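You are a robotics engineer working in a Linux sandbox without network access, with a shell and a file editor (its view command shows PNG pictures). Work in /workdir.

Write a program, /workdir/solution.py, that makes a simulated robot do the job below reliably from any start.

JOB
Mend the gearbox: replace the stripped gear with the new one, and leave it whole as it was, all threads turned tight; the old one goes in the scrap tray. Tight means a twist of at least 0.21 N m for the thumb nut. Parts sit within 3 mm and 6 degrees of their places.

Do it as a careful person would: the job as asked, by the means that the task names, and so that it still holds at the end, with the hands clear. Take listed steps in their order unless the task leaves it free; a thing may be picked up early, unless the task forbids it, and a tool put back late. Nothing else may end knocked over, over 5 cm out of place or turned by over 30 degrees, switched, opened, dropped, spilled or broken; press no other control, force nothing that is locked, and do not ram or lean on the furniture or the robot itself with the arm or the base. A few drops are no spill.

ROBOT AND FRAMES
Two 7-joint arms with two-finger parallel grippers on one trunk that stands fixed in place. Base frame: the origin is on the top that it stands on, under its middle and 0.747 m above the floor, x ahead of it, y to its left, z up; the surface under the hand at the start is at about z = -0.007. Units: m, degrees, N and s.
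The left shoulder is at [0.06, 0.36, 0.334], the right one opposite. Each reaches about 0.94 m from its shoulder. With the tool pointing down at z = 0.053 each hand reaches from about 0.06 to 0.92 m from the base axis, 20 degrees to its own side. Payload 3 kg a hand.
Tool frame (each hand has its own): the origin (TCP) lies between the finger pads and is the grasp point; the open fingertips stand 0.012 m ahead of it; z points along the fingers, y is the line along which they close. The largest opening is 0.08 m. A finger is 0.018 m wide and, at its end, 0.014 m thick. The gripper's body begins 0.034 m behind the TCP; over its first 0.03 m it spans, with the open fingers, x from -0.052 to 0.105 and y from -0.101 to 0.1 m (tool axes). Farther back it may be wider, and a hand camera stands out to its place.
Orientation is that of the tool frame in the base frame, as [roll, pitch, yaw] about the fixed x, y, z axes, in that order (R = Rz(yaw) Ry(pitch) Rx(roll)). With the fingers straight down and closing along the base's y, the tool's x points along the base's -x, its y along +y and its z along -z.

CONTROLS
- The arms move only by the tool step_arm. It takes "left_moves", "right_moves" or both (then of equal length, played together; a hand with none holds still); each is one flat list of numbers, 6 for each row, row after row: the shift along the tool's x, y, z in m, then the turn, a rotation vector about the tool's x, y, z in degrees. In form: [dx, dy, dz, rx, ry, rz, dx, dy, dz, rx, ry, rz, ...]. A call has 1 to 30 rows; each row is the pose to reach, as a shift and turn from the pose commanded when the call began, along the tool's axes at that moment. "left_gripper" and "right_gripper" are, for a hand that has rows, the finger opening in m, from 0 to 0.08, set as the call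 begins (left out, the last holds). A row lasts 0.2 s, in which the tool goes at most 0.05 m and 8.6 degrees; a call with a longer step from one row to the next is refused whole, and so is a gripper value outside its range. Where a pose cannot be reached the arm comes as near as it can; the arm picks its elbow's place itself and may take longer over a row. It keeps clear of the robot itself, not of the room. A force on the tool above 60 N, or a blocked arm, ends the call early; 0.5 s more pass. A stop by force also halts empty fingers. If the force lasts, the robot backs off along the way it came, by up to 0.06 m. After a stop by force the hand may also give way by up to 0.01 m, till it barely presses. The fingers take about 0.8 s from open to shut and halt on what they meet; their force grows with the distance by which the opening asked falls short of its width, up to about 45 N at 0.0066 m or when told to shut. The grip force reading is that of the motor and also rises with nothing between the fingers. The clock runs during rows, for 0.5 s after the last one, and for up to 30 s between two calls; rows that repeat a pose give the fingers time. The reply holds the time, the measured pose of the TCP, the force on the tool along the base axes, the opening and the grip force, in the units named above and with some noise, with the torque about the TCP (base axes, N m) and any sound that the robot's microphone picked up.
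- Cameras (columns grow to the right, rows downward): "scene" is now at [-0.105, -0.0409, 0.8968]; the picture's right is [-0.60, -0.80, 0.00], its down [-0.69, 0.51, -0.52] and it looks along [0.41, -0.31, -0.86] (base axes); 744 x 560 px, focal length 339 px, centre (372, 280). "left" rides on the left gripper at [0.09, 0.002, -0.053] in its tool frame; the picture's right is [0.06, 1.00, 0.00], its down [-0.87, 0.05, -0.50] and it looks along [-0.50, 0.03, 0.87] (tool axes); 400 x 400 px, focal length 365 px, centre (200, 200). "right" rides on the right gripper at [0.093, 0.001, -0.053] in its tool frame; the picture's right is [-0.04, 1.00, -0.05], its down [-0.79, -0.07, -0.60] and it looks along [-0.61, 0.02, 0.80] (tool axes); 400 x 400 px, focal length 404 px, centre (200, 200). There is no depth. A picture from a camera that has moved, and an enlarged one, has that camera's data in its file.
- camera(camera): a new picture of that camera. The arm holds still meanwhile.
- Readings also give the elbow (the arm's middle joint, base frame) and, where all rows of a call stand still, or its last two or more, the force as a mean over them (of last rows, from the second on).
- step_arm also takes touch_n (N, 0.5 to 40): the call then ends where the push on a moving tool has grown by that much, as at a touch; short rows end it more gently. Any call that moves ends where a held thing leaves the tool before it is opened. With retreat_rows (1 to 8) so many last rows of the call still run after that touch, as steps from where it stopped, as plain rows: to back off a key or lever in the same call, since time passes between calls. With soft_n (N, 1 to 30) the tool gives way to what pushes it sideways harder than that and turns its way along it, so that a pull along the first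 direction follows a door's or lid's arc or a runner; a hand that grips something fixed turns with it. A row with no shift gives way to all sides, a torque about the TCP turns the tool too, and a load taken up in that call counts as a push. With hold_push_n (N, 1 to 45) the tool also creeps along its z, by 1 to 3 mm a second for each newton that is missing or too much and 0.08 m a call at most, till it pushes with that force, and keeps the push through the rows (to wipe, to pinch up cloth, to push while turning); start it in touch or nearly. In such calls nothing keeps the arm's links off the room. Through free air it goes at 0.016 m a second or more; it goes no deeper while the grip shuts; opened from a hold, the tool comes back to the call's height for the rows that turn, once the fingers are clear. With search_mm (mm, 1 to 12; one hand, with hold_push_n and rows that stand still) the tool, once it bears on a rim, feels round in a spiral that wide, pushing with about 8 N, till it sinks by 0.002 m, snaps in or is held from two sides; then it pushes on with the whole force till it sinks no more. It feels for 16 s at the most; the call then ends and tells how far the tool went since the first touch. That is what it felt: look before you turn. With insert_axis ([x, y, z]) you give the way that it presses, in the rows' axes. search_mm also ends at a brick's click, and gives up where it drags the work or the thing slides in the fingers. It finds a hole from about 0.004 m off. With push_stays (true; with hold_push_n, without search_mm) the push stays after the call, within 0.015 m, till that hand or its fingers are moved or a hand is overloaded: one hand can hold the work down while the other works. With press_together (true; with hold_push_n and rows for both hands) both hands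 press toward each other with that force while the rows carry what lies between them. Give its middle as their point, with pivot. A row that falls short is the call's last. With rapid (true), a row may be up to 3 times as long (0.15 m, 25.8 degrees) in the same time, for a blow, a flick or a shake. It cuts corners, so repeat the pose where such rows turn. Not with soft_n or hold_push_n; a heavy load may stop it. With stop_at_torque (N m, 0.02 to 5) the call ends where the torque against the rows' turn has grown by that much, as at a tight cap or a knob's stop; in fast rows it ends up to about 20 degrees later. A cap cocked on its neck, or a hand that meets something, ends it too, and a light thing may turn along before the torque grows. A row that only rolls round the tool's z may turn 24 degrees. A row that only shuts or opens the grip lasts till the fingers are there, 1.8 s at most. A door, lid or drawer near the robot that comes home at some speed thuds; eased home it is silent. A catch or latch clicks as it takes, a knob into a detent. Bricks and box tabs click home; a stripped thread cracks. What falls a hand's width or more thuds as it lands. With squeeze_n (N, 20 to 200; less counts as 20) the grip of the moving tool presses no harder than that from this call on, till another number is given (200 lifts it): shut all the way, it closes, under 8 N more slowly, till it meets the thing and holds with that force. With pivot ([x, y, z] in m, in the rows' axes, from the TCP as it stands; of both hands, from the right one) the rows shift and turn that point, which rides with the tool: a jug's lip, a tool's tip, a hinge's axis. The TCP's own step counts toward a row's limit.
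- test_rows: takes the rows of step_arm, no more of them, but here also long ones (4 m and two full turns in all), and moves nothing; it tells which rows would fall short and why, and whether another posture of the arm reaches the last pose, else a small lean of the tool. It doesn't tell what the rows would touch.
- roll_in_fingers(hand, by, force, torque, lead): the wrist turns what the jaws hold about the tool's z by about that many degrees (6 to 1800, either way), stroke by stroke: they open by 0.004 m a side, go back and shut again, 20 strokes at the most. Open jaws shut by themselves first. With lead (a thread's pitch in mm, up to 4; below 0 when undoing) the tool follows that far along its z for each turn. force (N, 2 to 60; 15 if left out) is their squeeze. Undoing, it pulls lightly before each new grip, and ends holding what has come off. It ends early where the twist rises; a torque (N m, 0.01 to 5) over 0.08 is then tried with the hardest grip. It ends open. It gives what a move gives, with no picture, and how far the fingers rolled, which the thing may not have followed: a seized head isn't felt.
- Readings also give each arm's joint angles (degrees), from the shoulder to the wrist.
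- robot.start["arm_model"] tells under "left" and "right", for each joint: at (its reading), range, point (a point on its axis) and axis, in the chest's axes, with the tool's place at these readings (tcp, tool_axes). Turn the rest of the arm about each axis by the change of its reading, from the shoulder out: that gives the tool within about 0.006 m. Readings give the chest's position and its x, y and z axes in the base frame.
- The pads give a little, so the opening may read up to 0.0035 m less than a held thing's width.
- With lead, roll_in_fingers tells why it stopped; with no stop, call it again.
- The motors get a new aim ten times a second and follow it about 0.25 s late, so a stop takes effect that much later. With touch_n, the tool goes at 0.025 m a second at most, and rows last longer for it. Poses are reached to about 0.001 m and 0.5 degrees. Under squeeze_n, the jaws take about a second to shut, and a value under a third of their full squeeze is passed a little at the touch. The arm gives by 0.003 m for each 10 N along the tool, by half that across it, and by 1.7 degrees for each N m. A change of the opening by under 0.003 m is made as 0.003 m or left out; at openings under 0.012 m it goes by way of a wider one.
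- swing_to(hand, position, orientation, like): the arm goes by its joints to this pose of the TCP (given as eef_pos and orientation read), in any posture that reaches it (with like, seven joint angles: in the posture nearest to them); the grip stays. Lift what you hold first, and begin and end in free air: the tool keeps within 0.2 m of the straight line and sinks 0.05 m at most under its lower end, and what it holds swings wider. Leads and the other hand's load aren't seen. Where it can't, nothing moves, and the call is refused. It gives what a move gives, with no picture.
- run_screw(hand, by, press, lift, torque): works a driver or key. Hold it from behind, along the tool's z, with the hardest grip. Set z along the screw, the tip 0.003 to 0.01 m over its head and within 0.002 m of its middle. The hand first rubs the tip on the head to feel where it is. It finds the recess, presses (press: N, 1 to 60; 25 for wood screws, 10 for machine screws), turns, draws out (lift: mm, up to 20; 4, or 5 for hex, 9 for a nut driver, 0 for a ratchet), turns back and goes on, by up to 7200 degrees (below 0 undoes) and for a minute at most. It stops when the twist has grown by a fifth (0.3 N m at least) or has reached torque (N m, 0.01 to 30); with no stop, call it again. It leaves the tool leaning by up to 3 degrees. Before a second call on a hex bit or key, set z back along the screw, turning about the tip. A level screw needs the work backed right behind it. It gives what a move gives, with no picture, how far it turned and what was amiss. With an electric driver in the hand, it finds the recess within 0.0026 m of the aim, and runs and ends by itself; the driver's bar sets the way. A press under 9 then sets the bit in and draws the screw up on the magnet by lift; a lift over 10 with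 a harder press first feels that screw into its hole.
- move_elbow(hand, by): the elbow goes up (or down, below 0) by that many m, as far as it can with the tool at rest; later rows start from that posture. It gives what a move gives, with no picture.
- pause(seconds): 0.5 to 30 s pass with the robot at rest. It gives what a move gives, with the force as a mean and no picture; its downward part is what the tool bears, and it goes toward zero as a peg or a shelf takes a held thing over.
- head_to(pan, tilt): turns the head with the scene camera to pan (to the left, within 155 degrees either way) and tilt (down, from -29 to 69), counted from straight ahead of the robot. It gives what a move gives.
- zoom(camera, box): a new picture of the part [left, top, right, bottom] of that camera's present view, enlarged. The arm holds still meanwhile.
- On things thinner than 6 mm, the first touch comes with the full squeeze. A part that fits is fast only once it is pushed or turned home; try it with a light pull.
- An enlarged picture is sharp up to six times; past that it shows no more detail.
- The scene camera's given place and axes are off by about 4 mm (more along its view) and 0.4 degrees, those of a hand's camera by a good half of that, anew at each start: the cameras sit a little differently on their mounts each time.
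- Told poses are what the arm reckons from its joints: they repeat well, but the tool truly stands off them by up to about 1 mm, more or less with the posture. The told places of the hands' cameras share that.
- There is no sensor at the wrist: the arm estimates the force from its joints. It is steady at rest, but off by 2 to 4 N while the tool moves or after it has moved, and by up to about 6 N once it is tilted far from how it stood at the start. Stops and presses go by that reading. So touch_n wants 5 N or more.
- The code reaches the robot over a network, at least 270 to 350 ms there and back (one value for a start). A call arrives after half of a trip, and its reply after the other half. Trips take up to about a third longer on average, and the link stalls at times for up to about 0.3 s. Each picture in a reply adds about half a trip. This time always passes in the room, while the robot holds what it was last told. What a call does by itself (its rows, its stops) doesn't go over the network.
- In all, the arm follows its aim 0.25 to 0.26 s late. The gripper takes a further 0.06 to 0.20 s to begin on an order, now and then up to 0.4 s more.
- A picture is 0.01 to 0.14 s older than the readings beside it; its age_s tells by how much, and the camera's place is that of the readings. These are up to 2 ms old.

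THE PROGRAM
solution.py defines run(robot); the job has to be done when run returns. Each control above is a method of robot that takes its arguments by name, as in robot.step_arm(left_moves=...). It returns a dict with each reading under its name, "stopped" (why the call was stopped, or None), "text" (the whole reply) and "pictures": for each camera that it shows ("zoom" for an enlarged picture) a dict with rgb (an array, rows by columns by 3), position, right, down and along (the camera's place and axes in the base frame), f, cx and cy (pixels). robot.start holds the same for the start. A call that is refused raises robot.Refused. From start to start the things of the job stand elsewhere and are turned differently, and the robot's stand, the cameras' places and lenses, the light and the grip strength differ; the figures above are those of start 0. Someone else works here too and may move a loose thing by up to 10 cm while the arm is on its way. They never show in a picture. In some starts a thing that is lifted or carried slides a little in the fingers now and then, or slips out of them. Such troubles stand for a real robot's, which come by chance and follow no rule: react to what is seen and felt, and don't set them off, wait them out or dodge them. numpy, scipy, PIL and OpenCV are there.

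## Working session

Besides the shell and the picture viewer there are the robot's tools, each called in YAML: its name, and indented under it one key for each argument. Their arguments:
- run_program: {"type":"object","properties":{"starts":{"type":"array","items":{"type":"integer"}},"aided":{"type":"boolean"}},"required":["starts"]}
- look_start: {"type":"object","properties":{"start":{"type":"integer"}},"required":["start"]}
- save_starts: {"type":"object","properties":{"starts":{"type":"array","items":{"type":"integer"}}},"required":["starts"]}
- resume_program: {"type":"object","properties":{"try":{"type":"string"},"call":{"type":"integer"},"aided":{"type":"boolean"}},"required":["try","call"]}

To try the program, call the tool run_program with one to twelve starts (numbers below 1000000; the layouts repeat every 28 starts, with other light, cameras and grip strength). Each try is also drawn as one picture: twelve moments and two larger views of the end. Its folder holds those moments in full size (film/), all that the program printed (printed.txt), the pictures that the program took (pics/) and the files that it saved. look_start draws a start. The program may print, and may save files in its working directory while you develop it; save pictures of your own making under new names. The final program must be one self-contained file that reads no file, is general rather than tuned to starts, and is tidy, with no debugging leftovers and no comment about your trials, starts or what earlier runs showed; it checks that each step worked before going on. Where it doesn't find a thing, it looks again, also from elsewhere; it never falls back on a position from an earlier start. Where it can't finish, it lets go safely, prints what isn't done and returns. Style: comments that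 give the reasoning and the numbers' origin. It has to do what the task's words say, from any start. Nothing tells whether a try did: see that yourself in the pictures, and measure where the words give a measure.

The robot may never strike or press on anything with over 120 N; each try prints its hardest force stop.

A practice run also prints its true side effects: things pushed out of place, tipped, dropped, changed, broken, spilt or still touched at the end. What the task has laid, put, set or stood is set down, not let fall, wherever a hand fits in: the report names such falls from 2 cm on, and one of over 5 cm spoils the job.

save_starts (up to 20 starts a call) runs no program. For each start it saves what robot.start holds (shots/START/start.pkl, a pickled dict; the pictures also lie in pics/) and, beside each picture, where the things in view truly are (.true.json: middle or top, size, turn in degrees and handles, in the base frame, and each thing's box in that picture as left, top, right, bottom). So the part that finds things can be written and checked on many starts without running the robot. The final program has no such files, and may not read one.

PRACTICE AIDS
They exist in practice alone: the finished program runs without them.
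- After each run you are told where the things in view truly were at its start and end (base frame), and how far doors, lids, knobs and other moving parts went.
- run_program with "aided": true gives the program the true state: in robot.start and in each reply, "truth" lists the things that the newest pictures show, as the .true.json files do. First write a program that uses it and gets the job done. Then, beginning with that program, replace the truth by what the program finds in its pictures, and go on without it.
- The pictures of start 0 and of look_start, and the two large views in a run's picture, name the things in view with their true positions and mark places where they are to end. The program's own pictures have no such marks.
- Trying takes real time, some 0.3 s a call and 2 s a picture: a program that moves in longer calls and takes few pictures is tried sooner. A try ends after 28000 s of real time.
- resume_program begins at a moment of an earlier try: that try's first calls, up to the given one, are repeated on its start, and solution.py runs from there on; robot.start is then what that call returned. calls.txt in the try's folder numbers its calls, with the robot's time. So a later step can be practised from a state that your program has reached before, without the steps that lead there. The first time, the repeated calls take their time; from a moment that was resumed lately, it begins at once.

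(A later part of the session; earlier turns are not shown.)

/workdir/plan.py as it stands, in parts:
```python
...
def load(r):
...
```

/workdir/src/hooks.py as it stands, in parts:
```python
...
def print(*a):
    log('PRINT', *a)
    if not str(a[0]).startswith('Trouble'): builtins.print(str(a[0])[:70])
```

run_program:
  starts: [134,135,136,137,138,139,140,141,142,143,144,145]

```text
start 134: the program ran to its end; ended at 1881 s after 984 calls; force stops 0; side effects: none; picture: runs/042_start134/film.png
truly, at the start (base frame, m): gearbox housing middle [0.276, -0.234, 0.042], turned -66.0 degrees; step gear middle [0.27, -0.221, 0.047], turned -66.0 degrees; new gear middle [0.344, -0.437, 0.007], turned -100.0 degrees; gear bridge middle [0.276, -0.234, 0.069], turned -66.0 degrees; thumb nut middle [0.247, -0.169, 0.083], turned -33.0 degrees; thumb nut middle [0.306, -0.3, 0.083], turned -147.0 degrees; stripped gear middle [0.285, -0.252, 0.052], turned -66.0 degrees; gearbox leaflet middle [0.6, -0.341, 0.141], turned -84.0 degrees; scrap tray middle [0.24, -0.653, 0.011], turned 12.0 degrees
truly, at the end (base frame, m): gearbox housing middle [0.266, -0.239, 0.042], turned -65.0 degrees; step gear middle [0.26, -0.226, 0.047], turned -65.0 degrees; new gear middle [0.274, -0.257, 0.052], turned 2.0 degrees; gear bridge middle [0.266, -0.238, 0.069], turned -65.0 degrees; thumb nut middle [0.236, -0.173, 0.082], turned 124.0 degrees; thumb nut middle [0.296, -0.304, 0.082], turned -156.0 degrees
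truly, parts that move: motor pinion turns from 0 (shut) to 360 (open) degrees: 0 at the start, 0 to 0 on the way, 0 at the end
The gearbox is mended; its nuts took 0.42 and 0.39 N m.

start 135: the program ran to its end; ended at 2033 s after 928 calls; force stops 0; side effects: none; picture: runs/042_start135/film.png
truly, at the start (base frame, m): gearbox housing middle [0.331, -0.28, 0.048], turned -79.0 degrees; step gear middle [0.328, -0.264, 0.053], turned -79.0 degrees; new gear middle [0.333, -0.428, 0.01], turned -144.0 degrees; gear bridge middle [0.331, -0.28, 0.077], turned -79.0 degrees; thumb nut middle [0.317, -0.203, 0.092], turned 11.0 degrees; thumb nut middle [0.345, -0.357, 0.094], turned 151.0 degrees; stripped gear middle [0.335, -0.302, 0.058], turned -79.0 degrees; scrap tray top [0.45, -0.622, 0.004], turned -123.0 degrees; motor pinion middle [0.322, -0.231, 0.042], turned to 0.0 degrees (shut 0.0, open 360.0); gearbox leaflet middle [0.615, -0.371, 0.13], turned -85.0 degrees; scrap tray middle [0.45, -0.622, 0.013], turned -123.0 degrees
truly, at the end (base frame, m): gearbox housing middle [0.33, -0.282, 0.048], turned -81.0 degrees; step gear middle [0.328, -0.266, 0.053], turned -82.0 degrees; new gear middle [0.334, -0.303, 0.058], turned -53.0 degrees; gear bridge middle [0.331, -0.281, 0.077], turned -82.0 degrees; thumb nut middle [0.319, -0.204, 0.091], turned 59.0 degrees; thumb nut middle [0.342, -0.359, 0.091], turned 105.0 degrees; stripped gear middle [0.452, -0.623, 0.014], turned -174.0 degrees; scrap tray top [0.45, -0.622, 0.004], turned -123.0 degrees
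truly, parts that move: motor pinion turns from 0 (shut) to 360 (open) degrees: 0 at the start, 0 to 0 on the way, 0 at the end
Trouble in fitting the bridge: the bridge does not go down to its seat
Trouble in fitting the bridge: the bridge does not go down to its seat
Trouble in fitting the bridge: the bridge does not go down to its seat
The gearbox is mended; its nuts took 0.71 and 0.68 N m.

start 136: the program ran to its end; ended at 1329 s after 669 calls; force stops 0; side effects: none; picture: runs/042_start136/film.png
truly, at the start (base frame, m): gearbox housing middle [0.314, 0.251, 0.037], turned -56.0 degrees; step gear middle [0.306, 0.263, 0.042], turned -56.0 degrees; new gear middle [0.311, -0.114, 0.001], turned -122.0 degrees; gear bridge middle [0.314, 0.251, 0.065], turned -56.0 degrees; thumb nut middle [0.273, 0.314, 0.079], turned -56.0 degrees; thumb nut middle [0.356, 0.188, 0.08], turned -120.0 degrees; stripped gear middle [0.326, 0.233, 0.047], turned -56.0 degrees; scrap tray top [0.496, -0.021, -0.006], turned -67.0 degrees; gearbox leaflet middle [0.516, 0.266, 0.117], turned -82.0 degrees; scrap tray middle [0.496, -0.021, 0.004], turned -67.0 degrees; control board middle [0.266, 0.661, 0.0], turned -109.0 degrees
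truly, at the end (base frame, m): gearbox housing middle [0.313, 0.252, 0.037], turned -56.0 degrees; step gear middle [0.305, 0.264, 0.042], turned -56.0 degrees; new gear middle [0.325, 0.234, 0.047], turned -28.0 degrees; gear bridge middle [0.314, 0.252, 0.065], turned -57.0 degrees; thumb nut middle [0.272, 0.314, 0.079], turned 101.0 degrees; thumb nut middle [0.355, 0.189, 0.079], turned 80.0 degrees; stripped gear middle [0.498, -0.021, 0.005], turned -133.0 degrees; scrap tray top [0.496, -0.021, -0.006], turned -67.0 degrees
truly, parts that move: motor pinion turns from 0 (shut) to 360 (open) degrees: -0 at the start, -0 to -0 on the way, -0 at the end
The gearbox is mended; its nuts took 0.80 and 0.45 N m.

start 137: the program ran to its end; ended at 1949 s after 1079 calls; force stops 0; side effects: none; picture: runs/042_start137/film.png
truly, at the start (base frame, m): gearbox housing middle [0.219, -0.322, 0.044], turned -80.0 degrees; step gear middle [0.216, -0.308, 0.049], turned -80.0 degrees; new gear middle [0.296, -0.515, 0.009], turned -20.0 degrees; gear bridge middle [0.219, -0.322, 0.072], turned -80.0 degrees; thumb nut middle [0.207, -0.249, 0.085], turned -80.0 degrees; gearbox leaflet middle [0.517, -0.513, 0.14], turned -94.0 degrees; scrap tray middle [0.237, -0.685, 0.012], turned -111.0 degrees
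truly, at the end (base frame, m): gearbox housing middle [0.218, -0.322, 0.044], turned -82.0 degrees; step gear middle [0.216, -0.307, 0.049], turned -81.0 degrees; new gear middle [0.221, -0.342, 0.054], turned 84.0 degrees; gear bridge middle [0.218, -0.322, 0.071], turned -81.0 degrees; thumb nut middle [0.207, -0.249, 0.085], turned -174.0 degrees; thumb nut middle [0.229, -0.395, 0.085], turned 126.0 degrees
truly, parts that move: motor pinion turns from 0 (shut) to 360 (open) degrees: 0 at the start, 0 to 0 on the way, 0 at the end
The gearbox is mended; its nuts took 0.41 and 0.32 N m.

start 138: the program ran to its end; ended at 1153 s after 619 calls; force stops 0; side effects: none; picture: runs/042_start138/film.png
truly, at the start (base frame, m): gearbox housing middle [0.401, -0.275, 0.036], turned -97.0 degrees; step gear middle [0.402, -0.26, 0.041], turned -97.0 degrees; new gear middle [0.218, -0.327, 0.0], turned -16.0 degrees; gear bridge middle [0.401, -0.275, 0.063], turned -97.0 degrees; thumb nut middle [0.41, -0.202, 0.076], turned -97.0 degrees; thumb nut middle [0.391, -0.348, 0.077], turned 37.0 degrees; stripped gear middle [0.398, -0.296, 0.045], turned -97.0 degrees; gearbox leaflet middle [0.604, -0.361, 0.123], turned -82.0 degrees; scrap tray middle [0.24, -0.544, 0.003], turned 8.0 degrees; motor pinion middle [0.406, -0.229, 0.03], turned to -0.0 degrees (shut 0.0, open 360.0)
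truly, at the end (base frame, m): gearbox housing middle [0.399, -0.276, 0.036], turned -96.0 degrees; step gear middle [0.401, -0.261, 0.041], turned -96.0 degrees; new gear middle [0.397, -0.297, 0.045], turned -12.0 degrees; gear bridge middle [0.399, -0.276, 0.063], turned -96.0 degrees; thumb nut middle [0.407, -0.203, 0.076], turned 56.0 degrees; thumb nut middle [0.391, -0.349, 0.076], turned 159.0 degrees; stripped gear middle [0.24, -0.545, 0.004], turned -127.0 degrees; scrap tray top [0.24, -0.544, -0.006], turned 8.0 degrees
truly, parts that move: motor pinion turns from 0 (shut) to 360 (open) degrees: -0 at the start, -0 to -0 on the way, -0 at the end
The gearbox is mended; its nuts took 0.39 and 0.42 N m.

start 139: the program ran to its end; ended at 1299 s after 686 calls; force stops 0; side effects: none; picture: runs/042_start139/film.png
truly, at the start (base frame, m): gearbox housing middle [0.353, -0.314, 0.042], turned -93.0 degrees; step gear middle [0.354, -0.299, 0.047], turned -93.0 degrees; new gear middle [0.294, -0.463, 0.008], turned 141.0 degrees; gear bridge middle [0.353, -0.314, 0.068], turned -93.0 degrees; thumb nut middle [0.356, -0.243, 0.083], turned -168.0 degrees; thumb nut middle [0.349, -0.385, 0.081], turned -93.0 degrees; stripped gear middle [0.352, -0.334, 0.051], turned -93.0 degrees; scrap tray top [0.441, -0.635, 0.002], turned -83.0 degrees; gearbox leaflet middle [0.599, -0.211, 0.142], turned -80.0 degrees; scrap tray middle [0.441, -0.635, 0.013], turned -83.0 degrees
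truly, at the end (base frame, m): gearbox housing middle [0.353, -0.313, 0.042], turned -93.0 degrees; step gear middle [0.353, -0.298, 0.047], turned -93.0 degrees; new gear middle [0.352, -0.332, 0.051], turned -120.0 degrees; gear bridge middle [0.353, -0.313, 0.068], turned -93.0 degrees; thumb nut middle [0.356, -0.242, 0.081], turned 164.0 degrees; thumb nut middle [0.35, -0.384, 0.081], turned 127.0 degrees; stripped gear middle [0.443, -0.637, 0.012], turned -175.0 degrees; scrap tray top [0.441, -0.635, 0.002], turned -83.0 degrees
truly, parts that move: motor pinion turns from 0 (shut) to 360 (open) degrees: -0 at the start, -0 to -0 on the way, 0 at the end
The gearbox is mended; its nuts took 0.66 and 0.59 N m.

start 140: the program ran to its end; ended at 1644 s after 831 calls; force stops 0; side effects: none; picture: runs/042_start140/film.png
truly, at the start (base frame, m): gearbox housing middle [0.312, -0.27, 0.042], turned -84.0 degrees; step gear middle [0.31, -0.254, 0.047], turned -84.0 degrees; new gear middle [0.269, -0.564, 0.004], turned 178.0 degrees; gear bridge middle [0.312, -0.27, 0.071], turned -84.0 degrees; thumb nut middle [0.304, -0.191, 0.086], turned -84.0 degrees; thumb nut middle [0.32, -0.35, 0.086], turned -84.0 degrees; stripped gear middle [0.314, -0.293, 0.052], turned -84.0 degrees; scrap tray top [0.42, -0.518, -0.003], turned -79.0 degrees; scrap tray middle [0.42, -0.518, 0.007], turned -79.0 degrees; gearbox leaflet middle [0.612, -0.315, 0.131], turned -82.0 degrees; wheel motor middle [0.306, 0.275, 0.018], turned -84.0 degrees
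truly, at the end (base frame, m): gearbox housing middle [0.312, -0.271, 0.042], turned -85.0 degrees; step gear middle [0.31, -0.254, 0.047], turned -84.0 degrees; new gear middle [0.314, -0.292, 0.052], turned -85.0 degrees; gear bridge middle [0.312, -0.27, 0.071], turned -85.0 degrees; thumb nut middle [0.304, -0.191, 0.086], turned 103.0 degrees; thumb nut middle [0.32, -0.35, 0.086], turned 168.0 degrees; stripped gear middle [0.422, -0.52, 0.008], turned -164.0 degrees; scrap tray top [0.42, -0.518, -0.003], turned -79.0 degrees
truly, parts that move: motor pinion turns from 0 (shut) to 360 (open) degrees: -0 at the start, -0 to -0 on the way, 0 at the end
Trouble in fitting the bridge: the hand has no room at the bridge's seat
The gearbox is mended; its nuts took 0.56 and 0.42 N m.

start 141: the program ran to its end; ended at 1609 s after 785 calls; force stops 0; side effects: none; picture: runs/042_start141/film.png
truly, at the start (base frame, m): gearbox housing middle [0.232, -0.221, 0.044], turned -164.0 degrees; step gear middle [0.246, -0.217, 0.049], turned -164.0 degrees; new gear middle [0.377, -0.169, 0.009], turned -55.0 degrees; gear bridge middle [0.232, -0.221, 0.071], turned -164.0 degrees; thumb nut middle [0.303, -0.201, 0.084], turned -164.0 degrees; thumb nut middle [0.161, -0.241, 0.086], turned 107.0 degrees; stripped gear middle [0.212, -0.226, 0.054], turned -164.0 degrees; scrap tray top [0.522, -0.417, 0.002], turned -63.0 degrees; gearbox leaflet middle [0.585, -0.063, 0.139], turned -81.0 degrees; scrap tray middle [0.522, -0.417, 0.012], turned -63.0 degrees
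truly, at the end (base frame, m): gearbox housing middle [0.232, -0.219, 0.044], turned -165.0 degrees; step gear middle [0.247, -0.215, 0.049], turned -166.0 degrees; new gear middle [0.212, -0.224, 0.054], turned 84.0 degrees; gear bridge middle [0.232, -0.218, 0.071], turned -166.0 degrees; thumb nut middle [0.303, -0.2, 0.084], turned 165.0 degrees; thumb nut middle [0.161, -0.237, 0.084], turned -103.0 degrees; stripped gear middle [0.522, -0.416, 0.012], turned 14.0 degrees; scrap tray top [0.522, -0.417, 0.002], turned -63.0 degrees
truly, parts that move: motor pinion turns from 0 (shut) to 360 (open) degrees: -0 at the start, -0 to -0 on the way, 0 at the end
Trouble in taking the bridge off: the hand has no room at the bridge's seat
The gearbox is mended; its nuts took 0.49 and 0.33 N m.

start 142: the program ran to its end; ended at 1424 s after 707 calls; force stops 0; side effects: none; picture: runs/042_start142/film.png
truly, at the start (base frame, m): gearbox housing middle [0.28, 0.199, 0.049], turned 35.0 degrees; step gear middle [0.266, 0.19, 0.054], turned 35.0 degrees; new gear middle [0.481, 0.365, 0.011], turned -62.0 degrees; gear bridge middle [0.28, 0.199, 0.078], turned 35.0 degrees; thumb nut middle [0.214, 0.153, 0.095], turned -172.0 degrees; thumb nut middle [0.345, 0.245, 0.093], turned 35.0 degrees; stripped gear middle [0.298, 0.212, 0.059], turned 35.0 degrees; scrap tray top [0.6, 0.584, 0.004], turned 57.0 degrees; gearbox leaflet middle [0.297, 0.66, 0.136], turned 39.0 degrees; scrap tray middle [0.6, 0.584, 0.014], turned 57.0 degrees
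truly, at the end (base frame, m): gearbox housing middle [0.282, 0.2, 0.049], turned 35.0 degrees; step gear middle [0.269, 0.191, 0.054], turned 35.0 degrees; new gear middle [0.3, 0.213, 0.059], turned -173.0 degrees; gear bridge middle [0.282, 0.2, 0.078], turned 35.0 degrees; thumb nut middle [0.216, 0.154, 0.093], turned 136.0 degrees; thumb nut middle [0.347, 0.246, 0.093], turned -153.0 degrees; stripped gear middle [0.602, 0.584, 0.015], turned 167.0 degrees; scrap tray top [0.6, 0.584, 0.004], turned 57.0 degrees
truly, parts that move: motor pinion turns from 0 (shut) to 360 (open) degrees: -0 at the start, -0 to -0 on the way, -0 at the end
Trouble in taking the second nut off: the thumb nut slipped out of the fingers
Trouble in putting the second nut on: the thumb nut slipped out of the fingers
The gearbox is mended; its nuts took 0.70 and 0.48 N m.

start 143: the program ran to its end; ended at 1503 s after 779 calls; force stops 0; side effects: none; picture: runs/042_start143/film.png
truly, at the start (base frame, m): gearbox housing middle [0.167, 0.012, 0.046], turned -86.0 degrees; step gear middle [0.166, 0.028, 0.051], turned -86.0 degrees; new gear middle [0.43, -0.182, 0.009], turned 97.0 degrees; gear bridge middle [0.167, 0.012, 0.075], turned -86.0 degrees; thumb nut middle [0.161, 0.09, 0.09], turned -148.0 degrees; thumb nut middle [0.172, -0.065, 0.09], turned 127.0 degrees; stripped gear middle [0.168, -0.009, 0.056], turned -86.0 degrees; scrap tray top [0.231, -0.265, 0.002], turned -99.0 degrees; gearbox leaflet middle [0.574, -0.185, 0.129], turned -93.0 degrees; scrap tray middle [0.231, -0.265, 0.012], turned -99.0 degrees
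truly, at the end (base frame, m): gearbox housing middle [0.166, 0.011, 0.046], turned -87.0 degrees; step gear middle [0.165, 0.027, 0.051], turned -87.0 degrees; new gear middle [0.168, -0.01, 0.056], turned -142.0 degrees; gear bridge middle [0.165, 0.012, 0.075], turned -87.0 degrees; thumb nut middle [0.162, 0.089, 0.089], turned 91.0 degrees; thumb nut middle [0.17, -0.066, 0.089], turned 139.0 degrees; stripped gear middle [0.231, -0.264, 0.013], turned -96.0 degrees; scrap tray top [0.231, -0.265, 0.002], turned -99.0 degrees
truly, parts that move: motor pinion turns from 0 (shut) to 360 (open) degrees: 0 at the start, 0 to 0 on the way, -0 at the end
The gearbox is mended; its nuts took 0.71 and 0.64 N m.

start 144: the program ran to its end; ended at 1218 s after 671 calls; force stops 0; side effects: none; picture: runs/042_start144/film.png
truly, at the start (base frame, m): gearbox housing middle [0.289, 0.188, 0.042], turned -144.0 degrees; step gear middle [0.301, 0.196, 0.047], turned -144.0 degrees; new gear middle [0.253, -0.04, 0.007], turned 134.0 degrees; gear bridge middle [0.289, 0.188, 0.069], turned -144.0 degrees; thumb nut middle [0.349, 0.231, 0.084], turned 173.0 degrees; thumb nut middle [0.229, 0.144, 0.084], turned -161.0 degrees; stripped gear middle [0.272, 0.176, 0.052], turned -144.0 degrees; scrap tray top [0.179, -0.207, 0.0], turned 26.0 degrees; gearbox leaflet middle [0.534, 0.107, 0.127], turned -80.0 degrees; scrap tray middle [0.179, -0.207, 0.01], turned 26.0 degrees
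truly, at the end (base frame, m): gearbox housing middle [0.289, 0.189, 0.042], turned -144.0 degrees; step gear middle [0.301, 0.198, 0.047], turned -144.0 degrees; new gear middle [0.273, 0.177, 0.052], turned 146.0 degrees; gear bridge middle [0.289, 0.189, 0.069], turned -144.0 degrees; thumb nut middle [0.349, 0.232, 0.083], turned 161.0 degrees; thumb nut middle [0.229, 0.145, 0.083], turned 155.0 degrees; stripped gear middle [0.179, -0.207, 0.011], turned -67.0 degrees; scrap tray top [0.179, -0.207, 0.0], turned 26.0 degrees
truly, parts that move: motor pinion turns from 0 (shut) to 360 (open) degrees: 0 at the start, 0 to 0 on the way, -0 at the end
The gearbox is mended; its nuts took 0.48 and 0.43 N m.

start 145: the program ran to its end; ended at 1398 s after 718 calls; force stops 0; side effects: none; picture: runs/042_start145/film.png
truly, at the start (base frame, m): gearbox housing middle [0.377, -0.363, 0.041], turned -94.0 degrees; step gear middle [0.378, -0.348, 0.047], turned -94.0 degrees; gear bridge middle [0.377, -0.363, 0.07], turned -94.0 degrees; thumb nut middle [0.383, -0.285, 0.085], turned -94.0 degrees; thumb nut middle [0.371, -0.442, 0.086], turned -86.0 degrees; stripped gear middle [0.375, -0.385, 0.052], turned -94.0 degrees; scrap tray top [0.423, -0.655, -0.003], turned 161.0 degrees; motor pinion middle [0.38, -0.314, 0.035], turned to -0.0 degrees (shut 0.0, open 360.0); gearbox leaflet middle [0.647, -0.418, 0.133], turned -84.0 degrees; scrap tray middle [0.423, -0.655, 0.007], turned 161.0 degrees
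truly, at the end (base frame, m): gearbox housing middle [0.377, -0.361, 0.041], turned -95.0 degrees; step gear middle [0.378, -0.345, 0.047], turned -90.0 degrees; new gear middle [0.375, -0.383, 0.052], turned -168.0 degrees; gear bridge middle [0.376, -0.36, 0.07], turned -95.0 degrees; thumb nut middle [0.383, -0.283, 0.085], turned 22.0 degrees; thumb nut middle [0.37, -0.439, 0.085], turned 67.0 degrees; stripped gear middle [0.423, -0.656, 0.008], turned 176.0 degrees; scrap tray top [0.423, -0.655, -0.003], turned 161.0 degrees
truly, parts that move: motor pinion turns from 0 (shut) to 360 (open) degrees: -0 at the start, -4.7 to -0 on the way, -4.7 at the end
The gearbox is mended; its nuts took 0.53 and 0.45 N m.
```

```bash
cd /workdir && md5sum solution.py && wc -l solution.py && ls runs | tail -30 && for s in 134 135 137 140 141 142; do echo "== $s"; cat runs/042_start$s/printed.txt | cut -c1-200 | head -30; done
```

```text
eee6e0a459051618f3e7917c21e2e0f2  solution.py
2286 solution.py
038_start118
038_start119
038_start120
038_start121
039_start102
040_start102
041_start122
041_start123
041_start124
041_start125
041_start126
041_start127
041_start128
041_start129
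041_start130
041_start131
041_start132
041_start133
042_start134
042_start135
042_start136
042_start137
042_start138
042_start139
042_start140
042_start141
042_start142
042_start143
042_start144
042_start145
== 134
The gearbox is mended; its nuts took 0.42 and 0.39 N m.
== 135
Trouble in fitting the bridge: the bridge does not go down to its seat
Trouble in fitting the bridge: the bridge does not go down to its seat
Trouble in fitting the bridge: the bridge does not go down to its seat
The gearbox is mended; its nuts took 0.71 and 0.68 N m.
== 137
The gearbox is mended; its nuts took 0.41 and 0.32 N m.
== 140
Trouble in fitting the bridge: the hand has no room at the bridge's seat
The gearbox is mended; its nuts took 0.56 and 0.42 N m.
== 141
Trouble in taking the bridge off: the hand has no room at the bridge's seat
The gearbox is mended; its nuts took 0.49 and 0.33 N m.
== 142
Trouble in taking the second nut off: the thumb nut slipped out of the fingers
Trouble in putting the second nut on: the thumb nut slipped out of the fingers
The gearbox is mended; its nuts took 0.70 and 0.48 N m.
```

View /workdir/runs/042_start134/film.png

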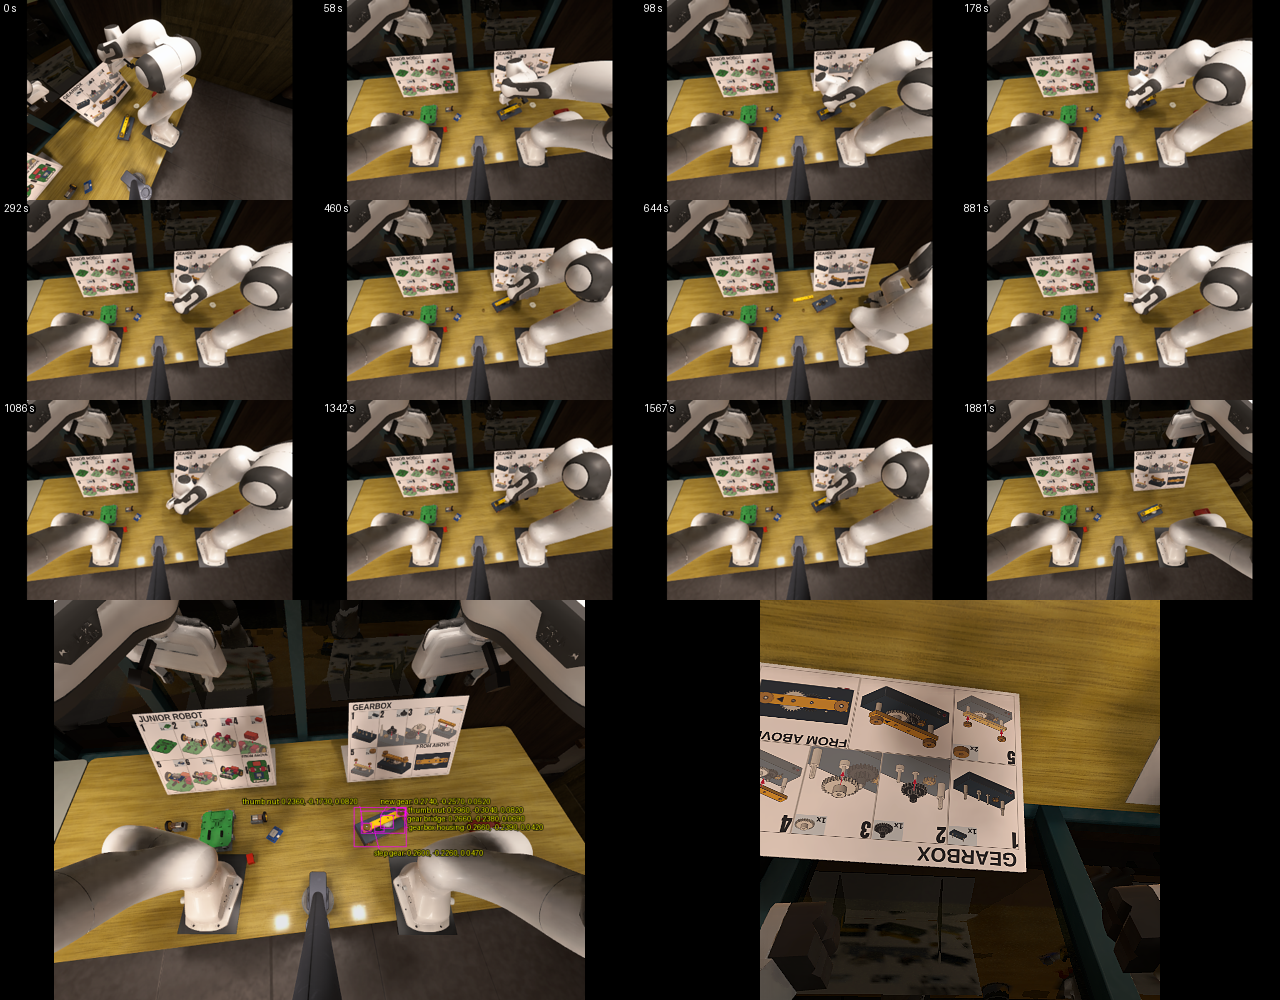

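View /workdir/runs/042_start137/film.png

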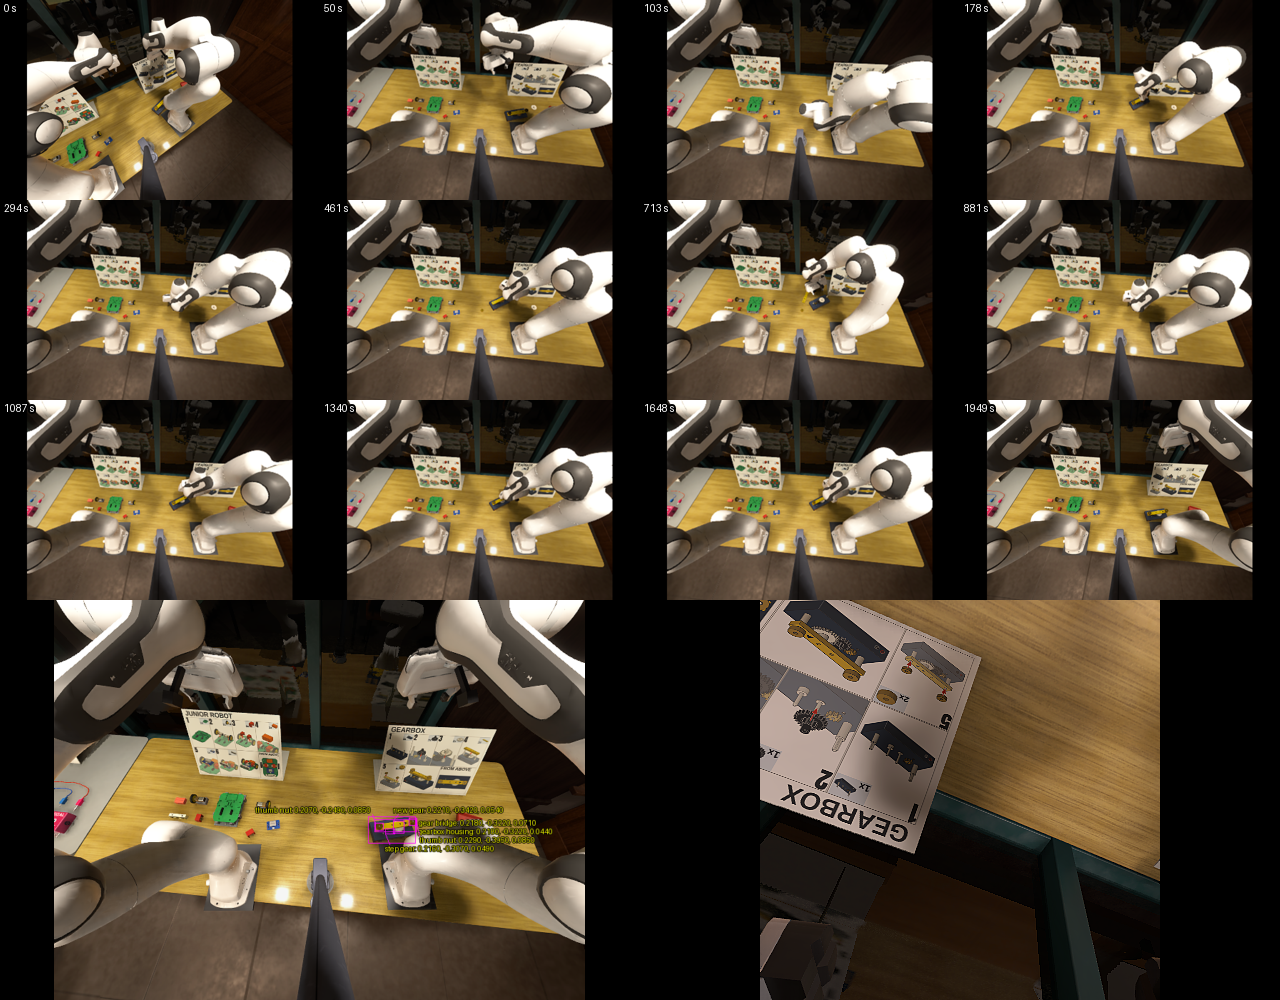

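```bash
cd /workdir && cat > /tmp/traypics.py <<'E'
import sys,glob,json,numpy as np
from PIL import Image, ImageDraw
for s,tr in ((134,(0.24,-0.653)),(137,(0.237,-0.685))):
    out=[]
    for f in sorted(glob.glob(f'runs/042_start{s}/pics/*.png')):
        try: j=json.load(open(f[:-4]+'.json'))
        except Exception as e: continue
        if not out and False: print(j)
        k=j
        try:
            p=np.array(k['position']);r=np.array(k['right']);d=np.array(k['down']);a=np.array(k['along'])
        except KeyError:
            print(j.keys());break
        v=np.array([*tr,0.02])-p
        z=v@a
        if z<=0: continue
        u=k['cx']+k['f']*(v@r)/z; w=k['cy']+k['f']*(v@d)/z
        im=Image.open(f)
        if 20<u<im.width-20 and 20<w<im.height-20: out.append((f,u,w,z))
    print(s,len(out),[o[0].split('/')[-1] for o in out])
    sel=out[-8:]
    M=Image.new('RGB',(1280,640))
    for i,(f,u,w,z) in enumerate(sel):
        im=Image.open(f).convert('RGB').resize((320,320)); ImageDraw.Draw(im).text((3,3),f.split('/')[-1],fill=(0,255,0)); M.paste(im,(i%4*320,i//4*320))
    M.save(f'/tmp/tray{s}.png')
E
python3 /tmp/traypics.py; ls runs/042_start134/pics | wc -l
```

```text
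134 9 ['000_scene.png', '007_scene.png', '008_zoom.png', '016_right.png', '069_right.png', '284_right.png', '302_right.png', '309_right.png', '311_right.png']
137 9 ['000_scene.png', '007_scene.png', '008_zoom.png', '017_right.png', '076_right.png', '305_right.png', '320_right.png', '327_right.png', '329_right.png']
358
```

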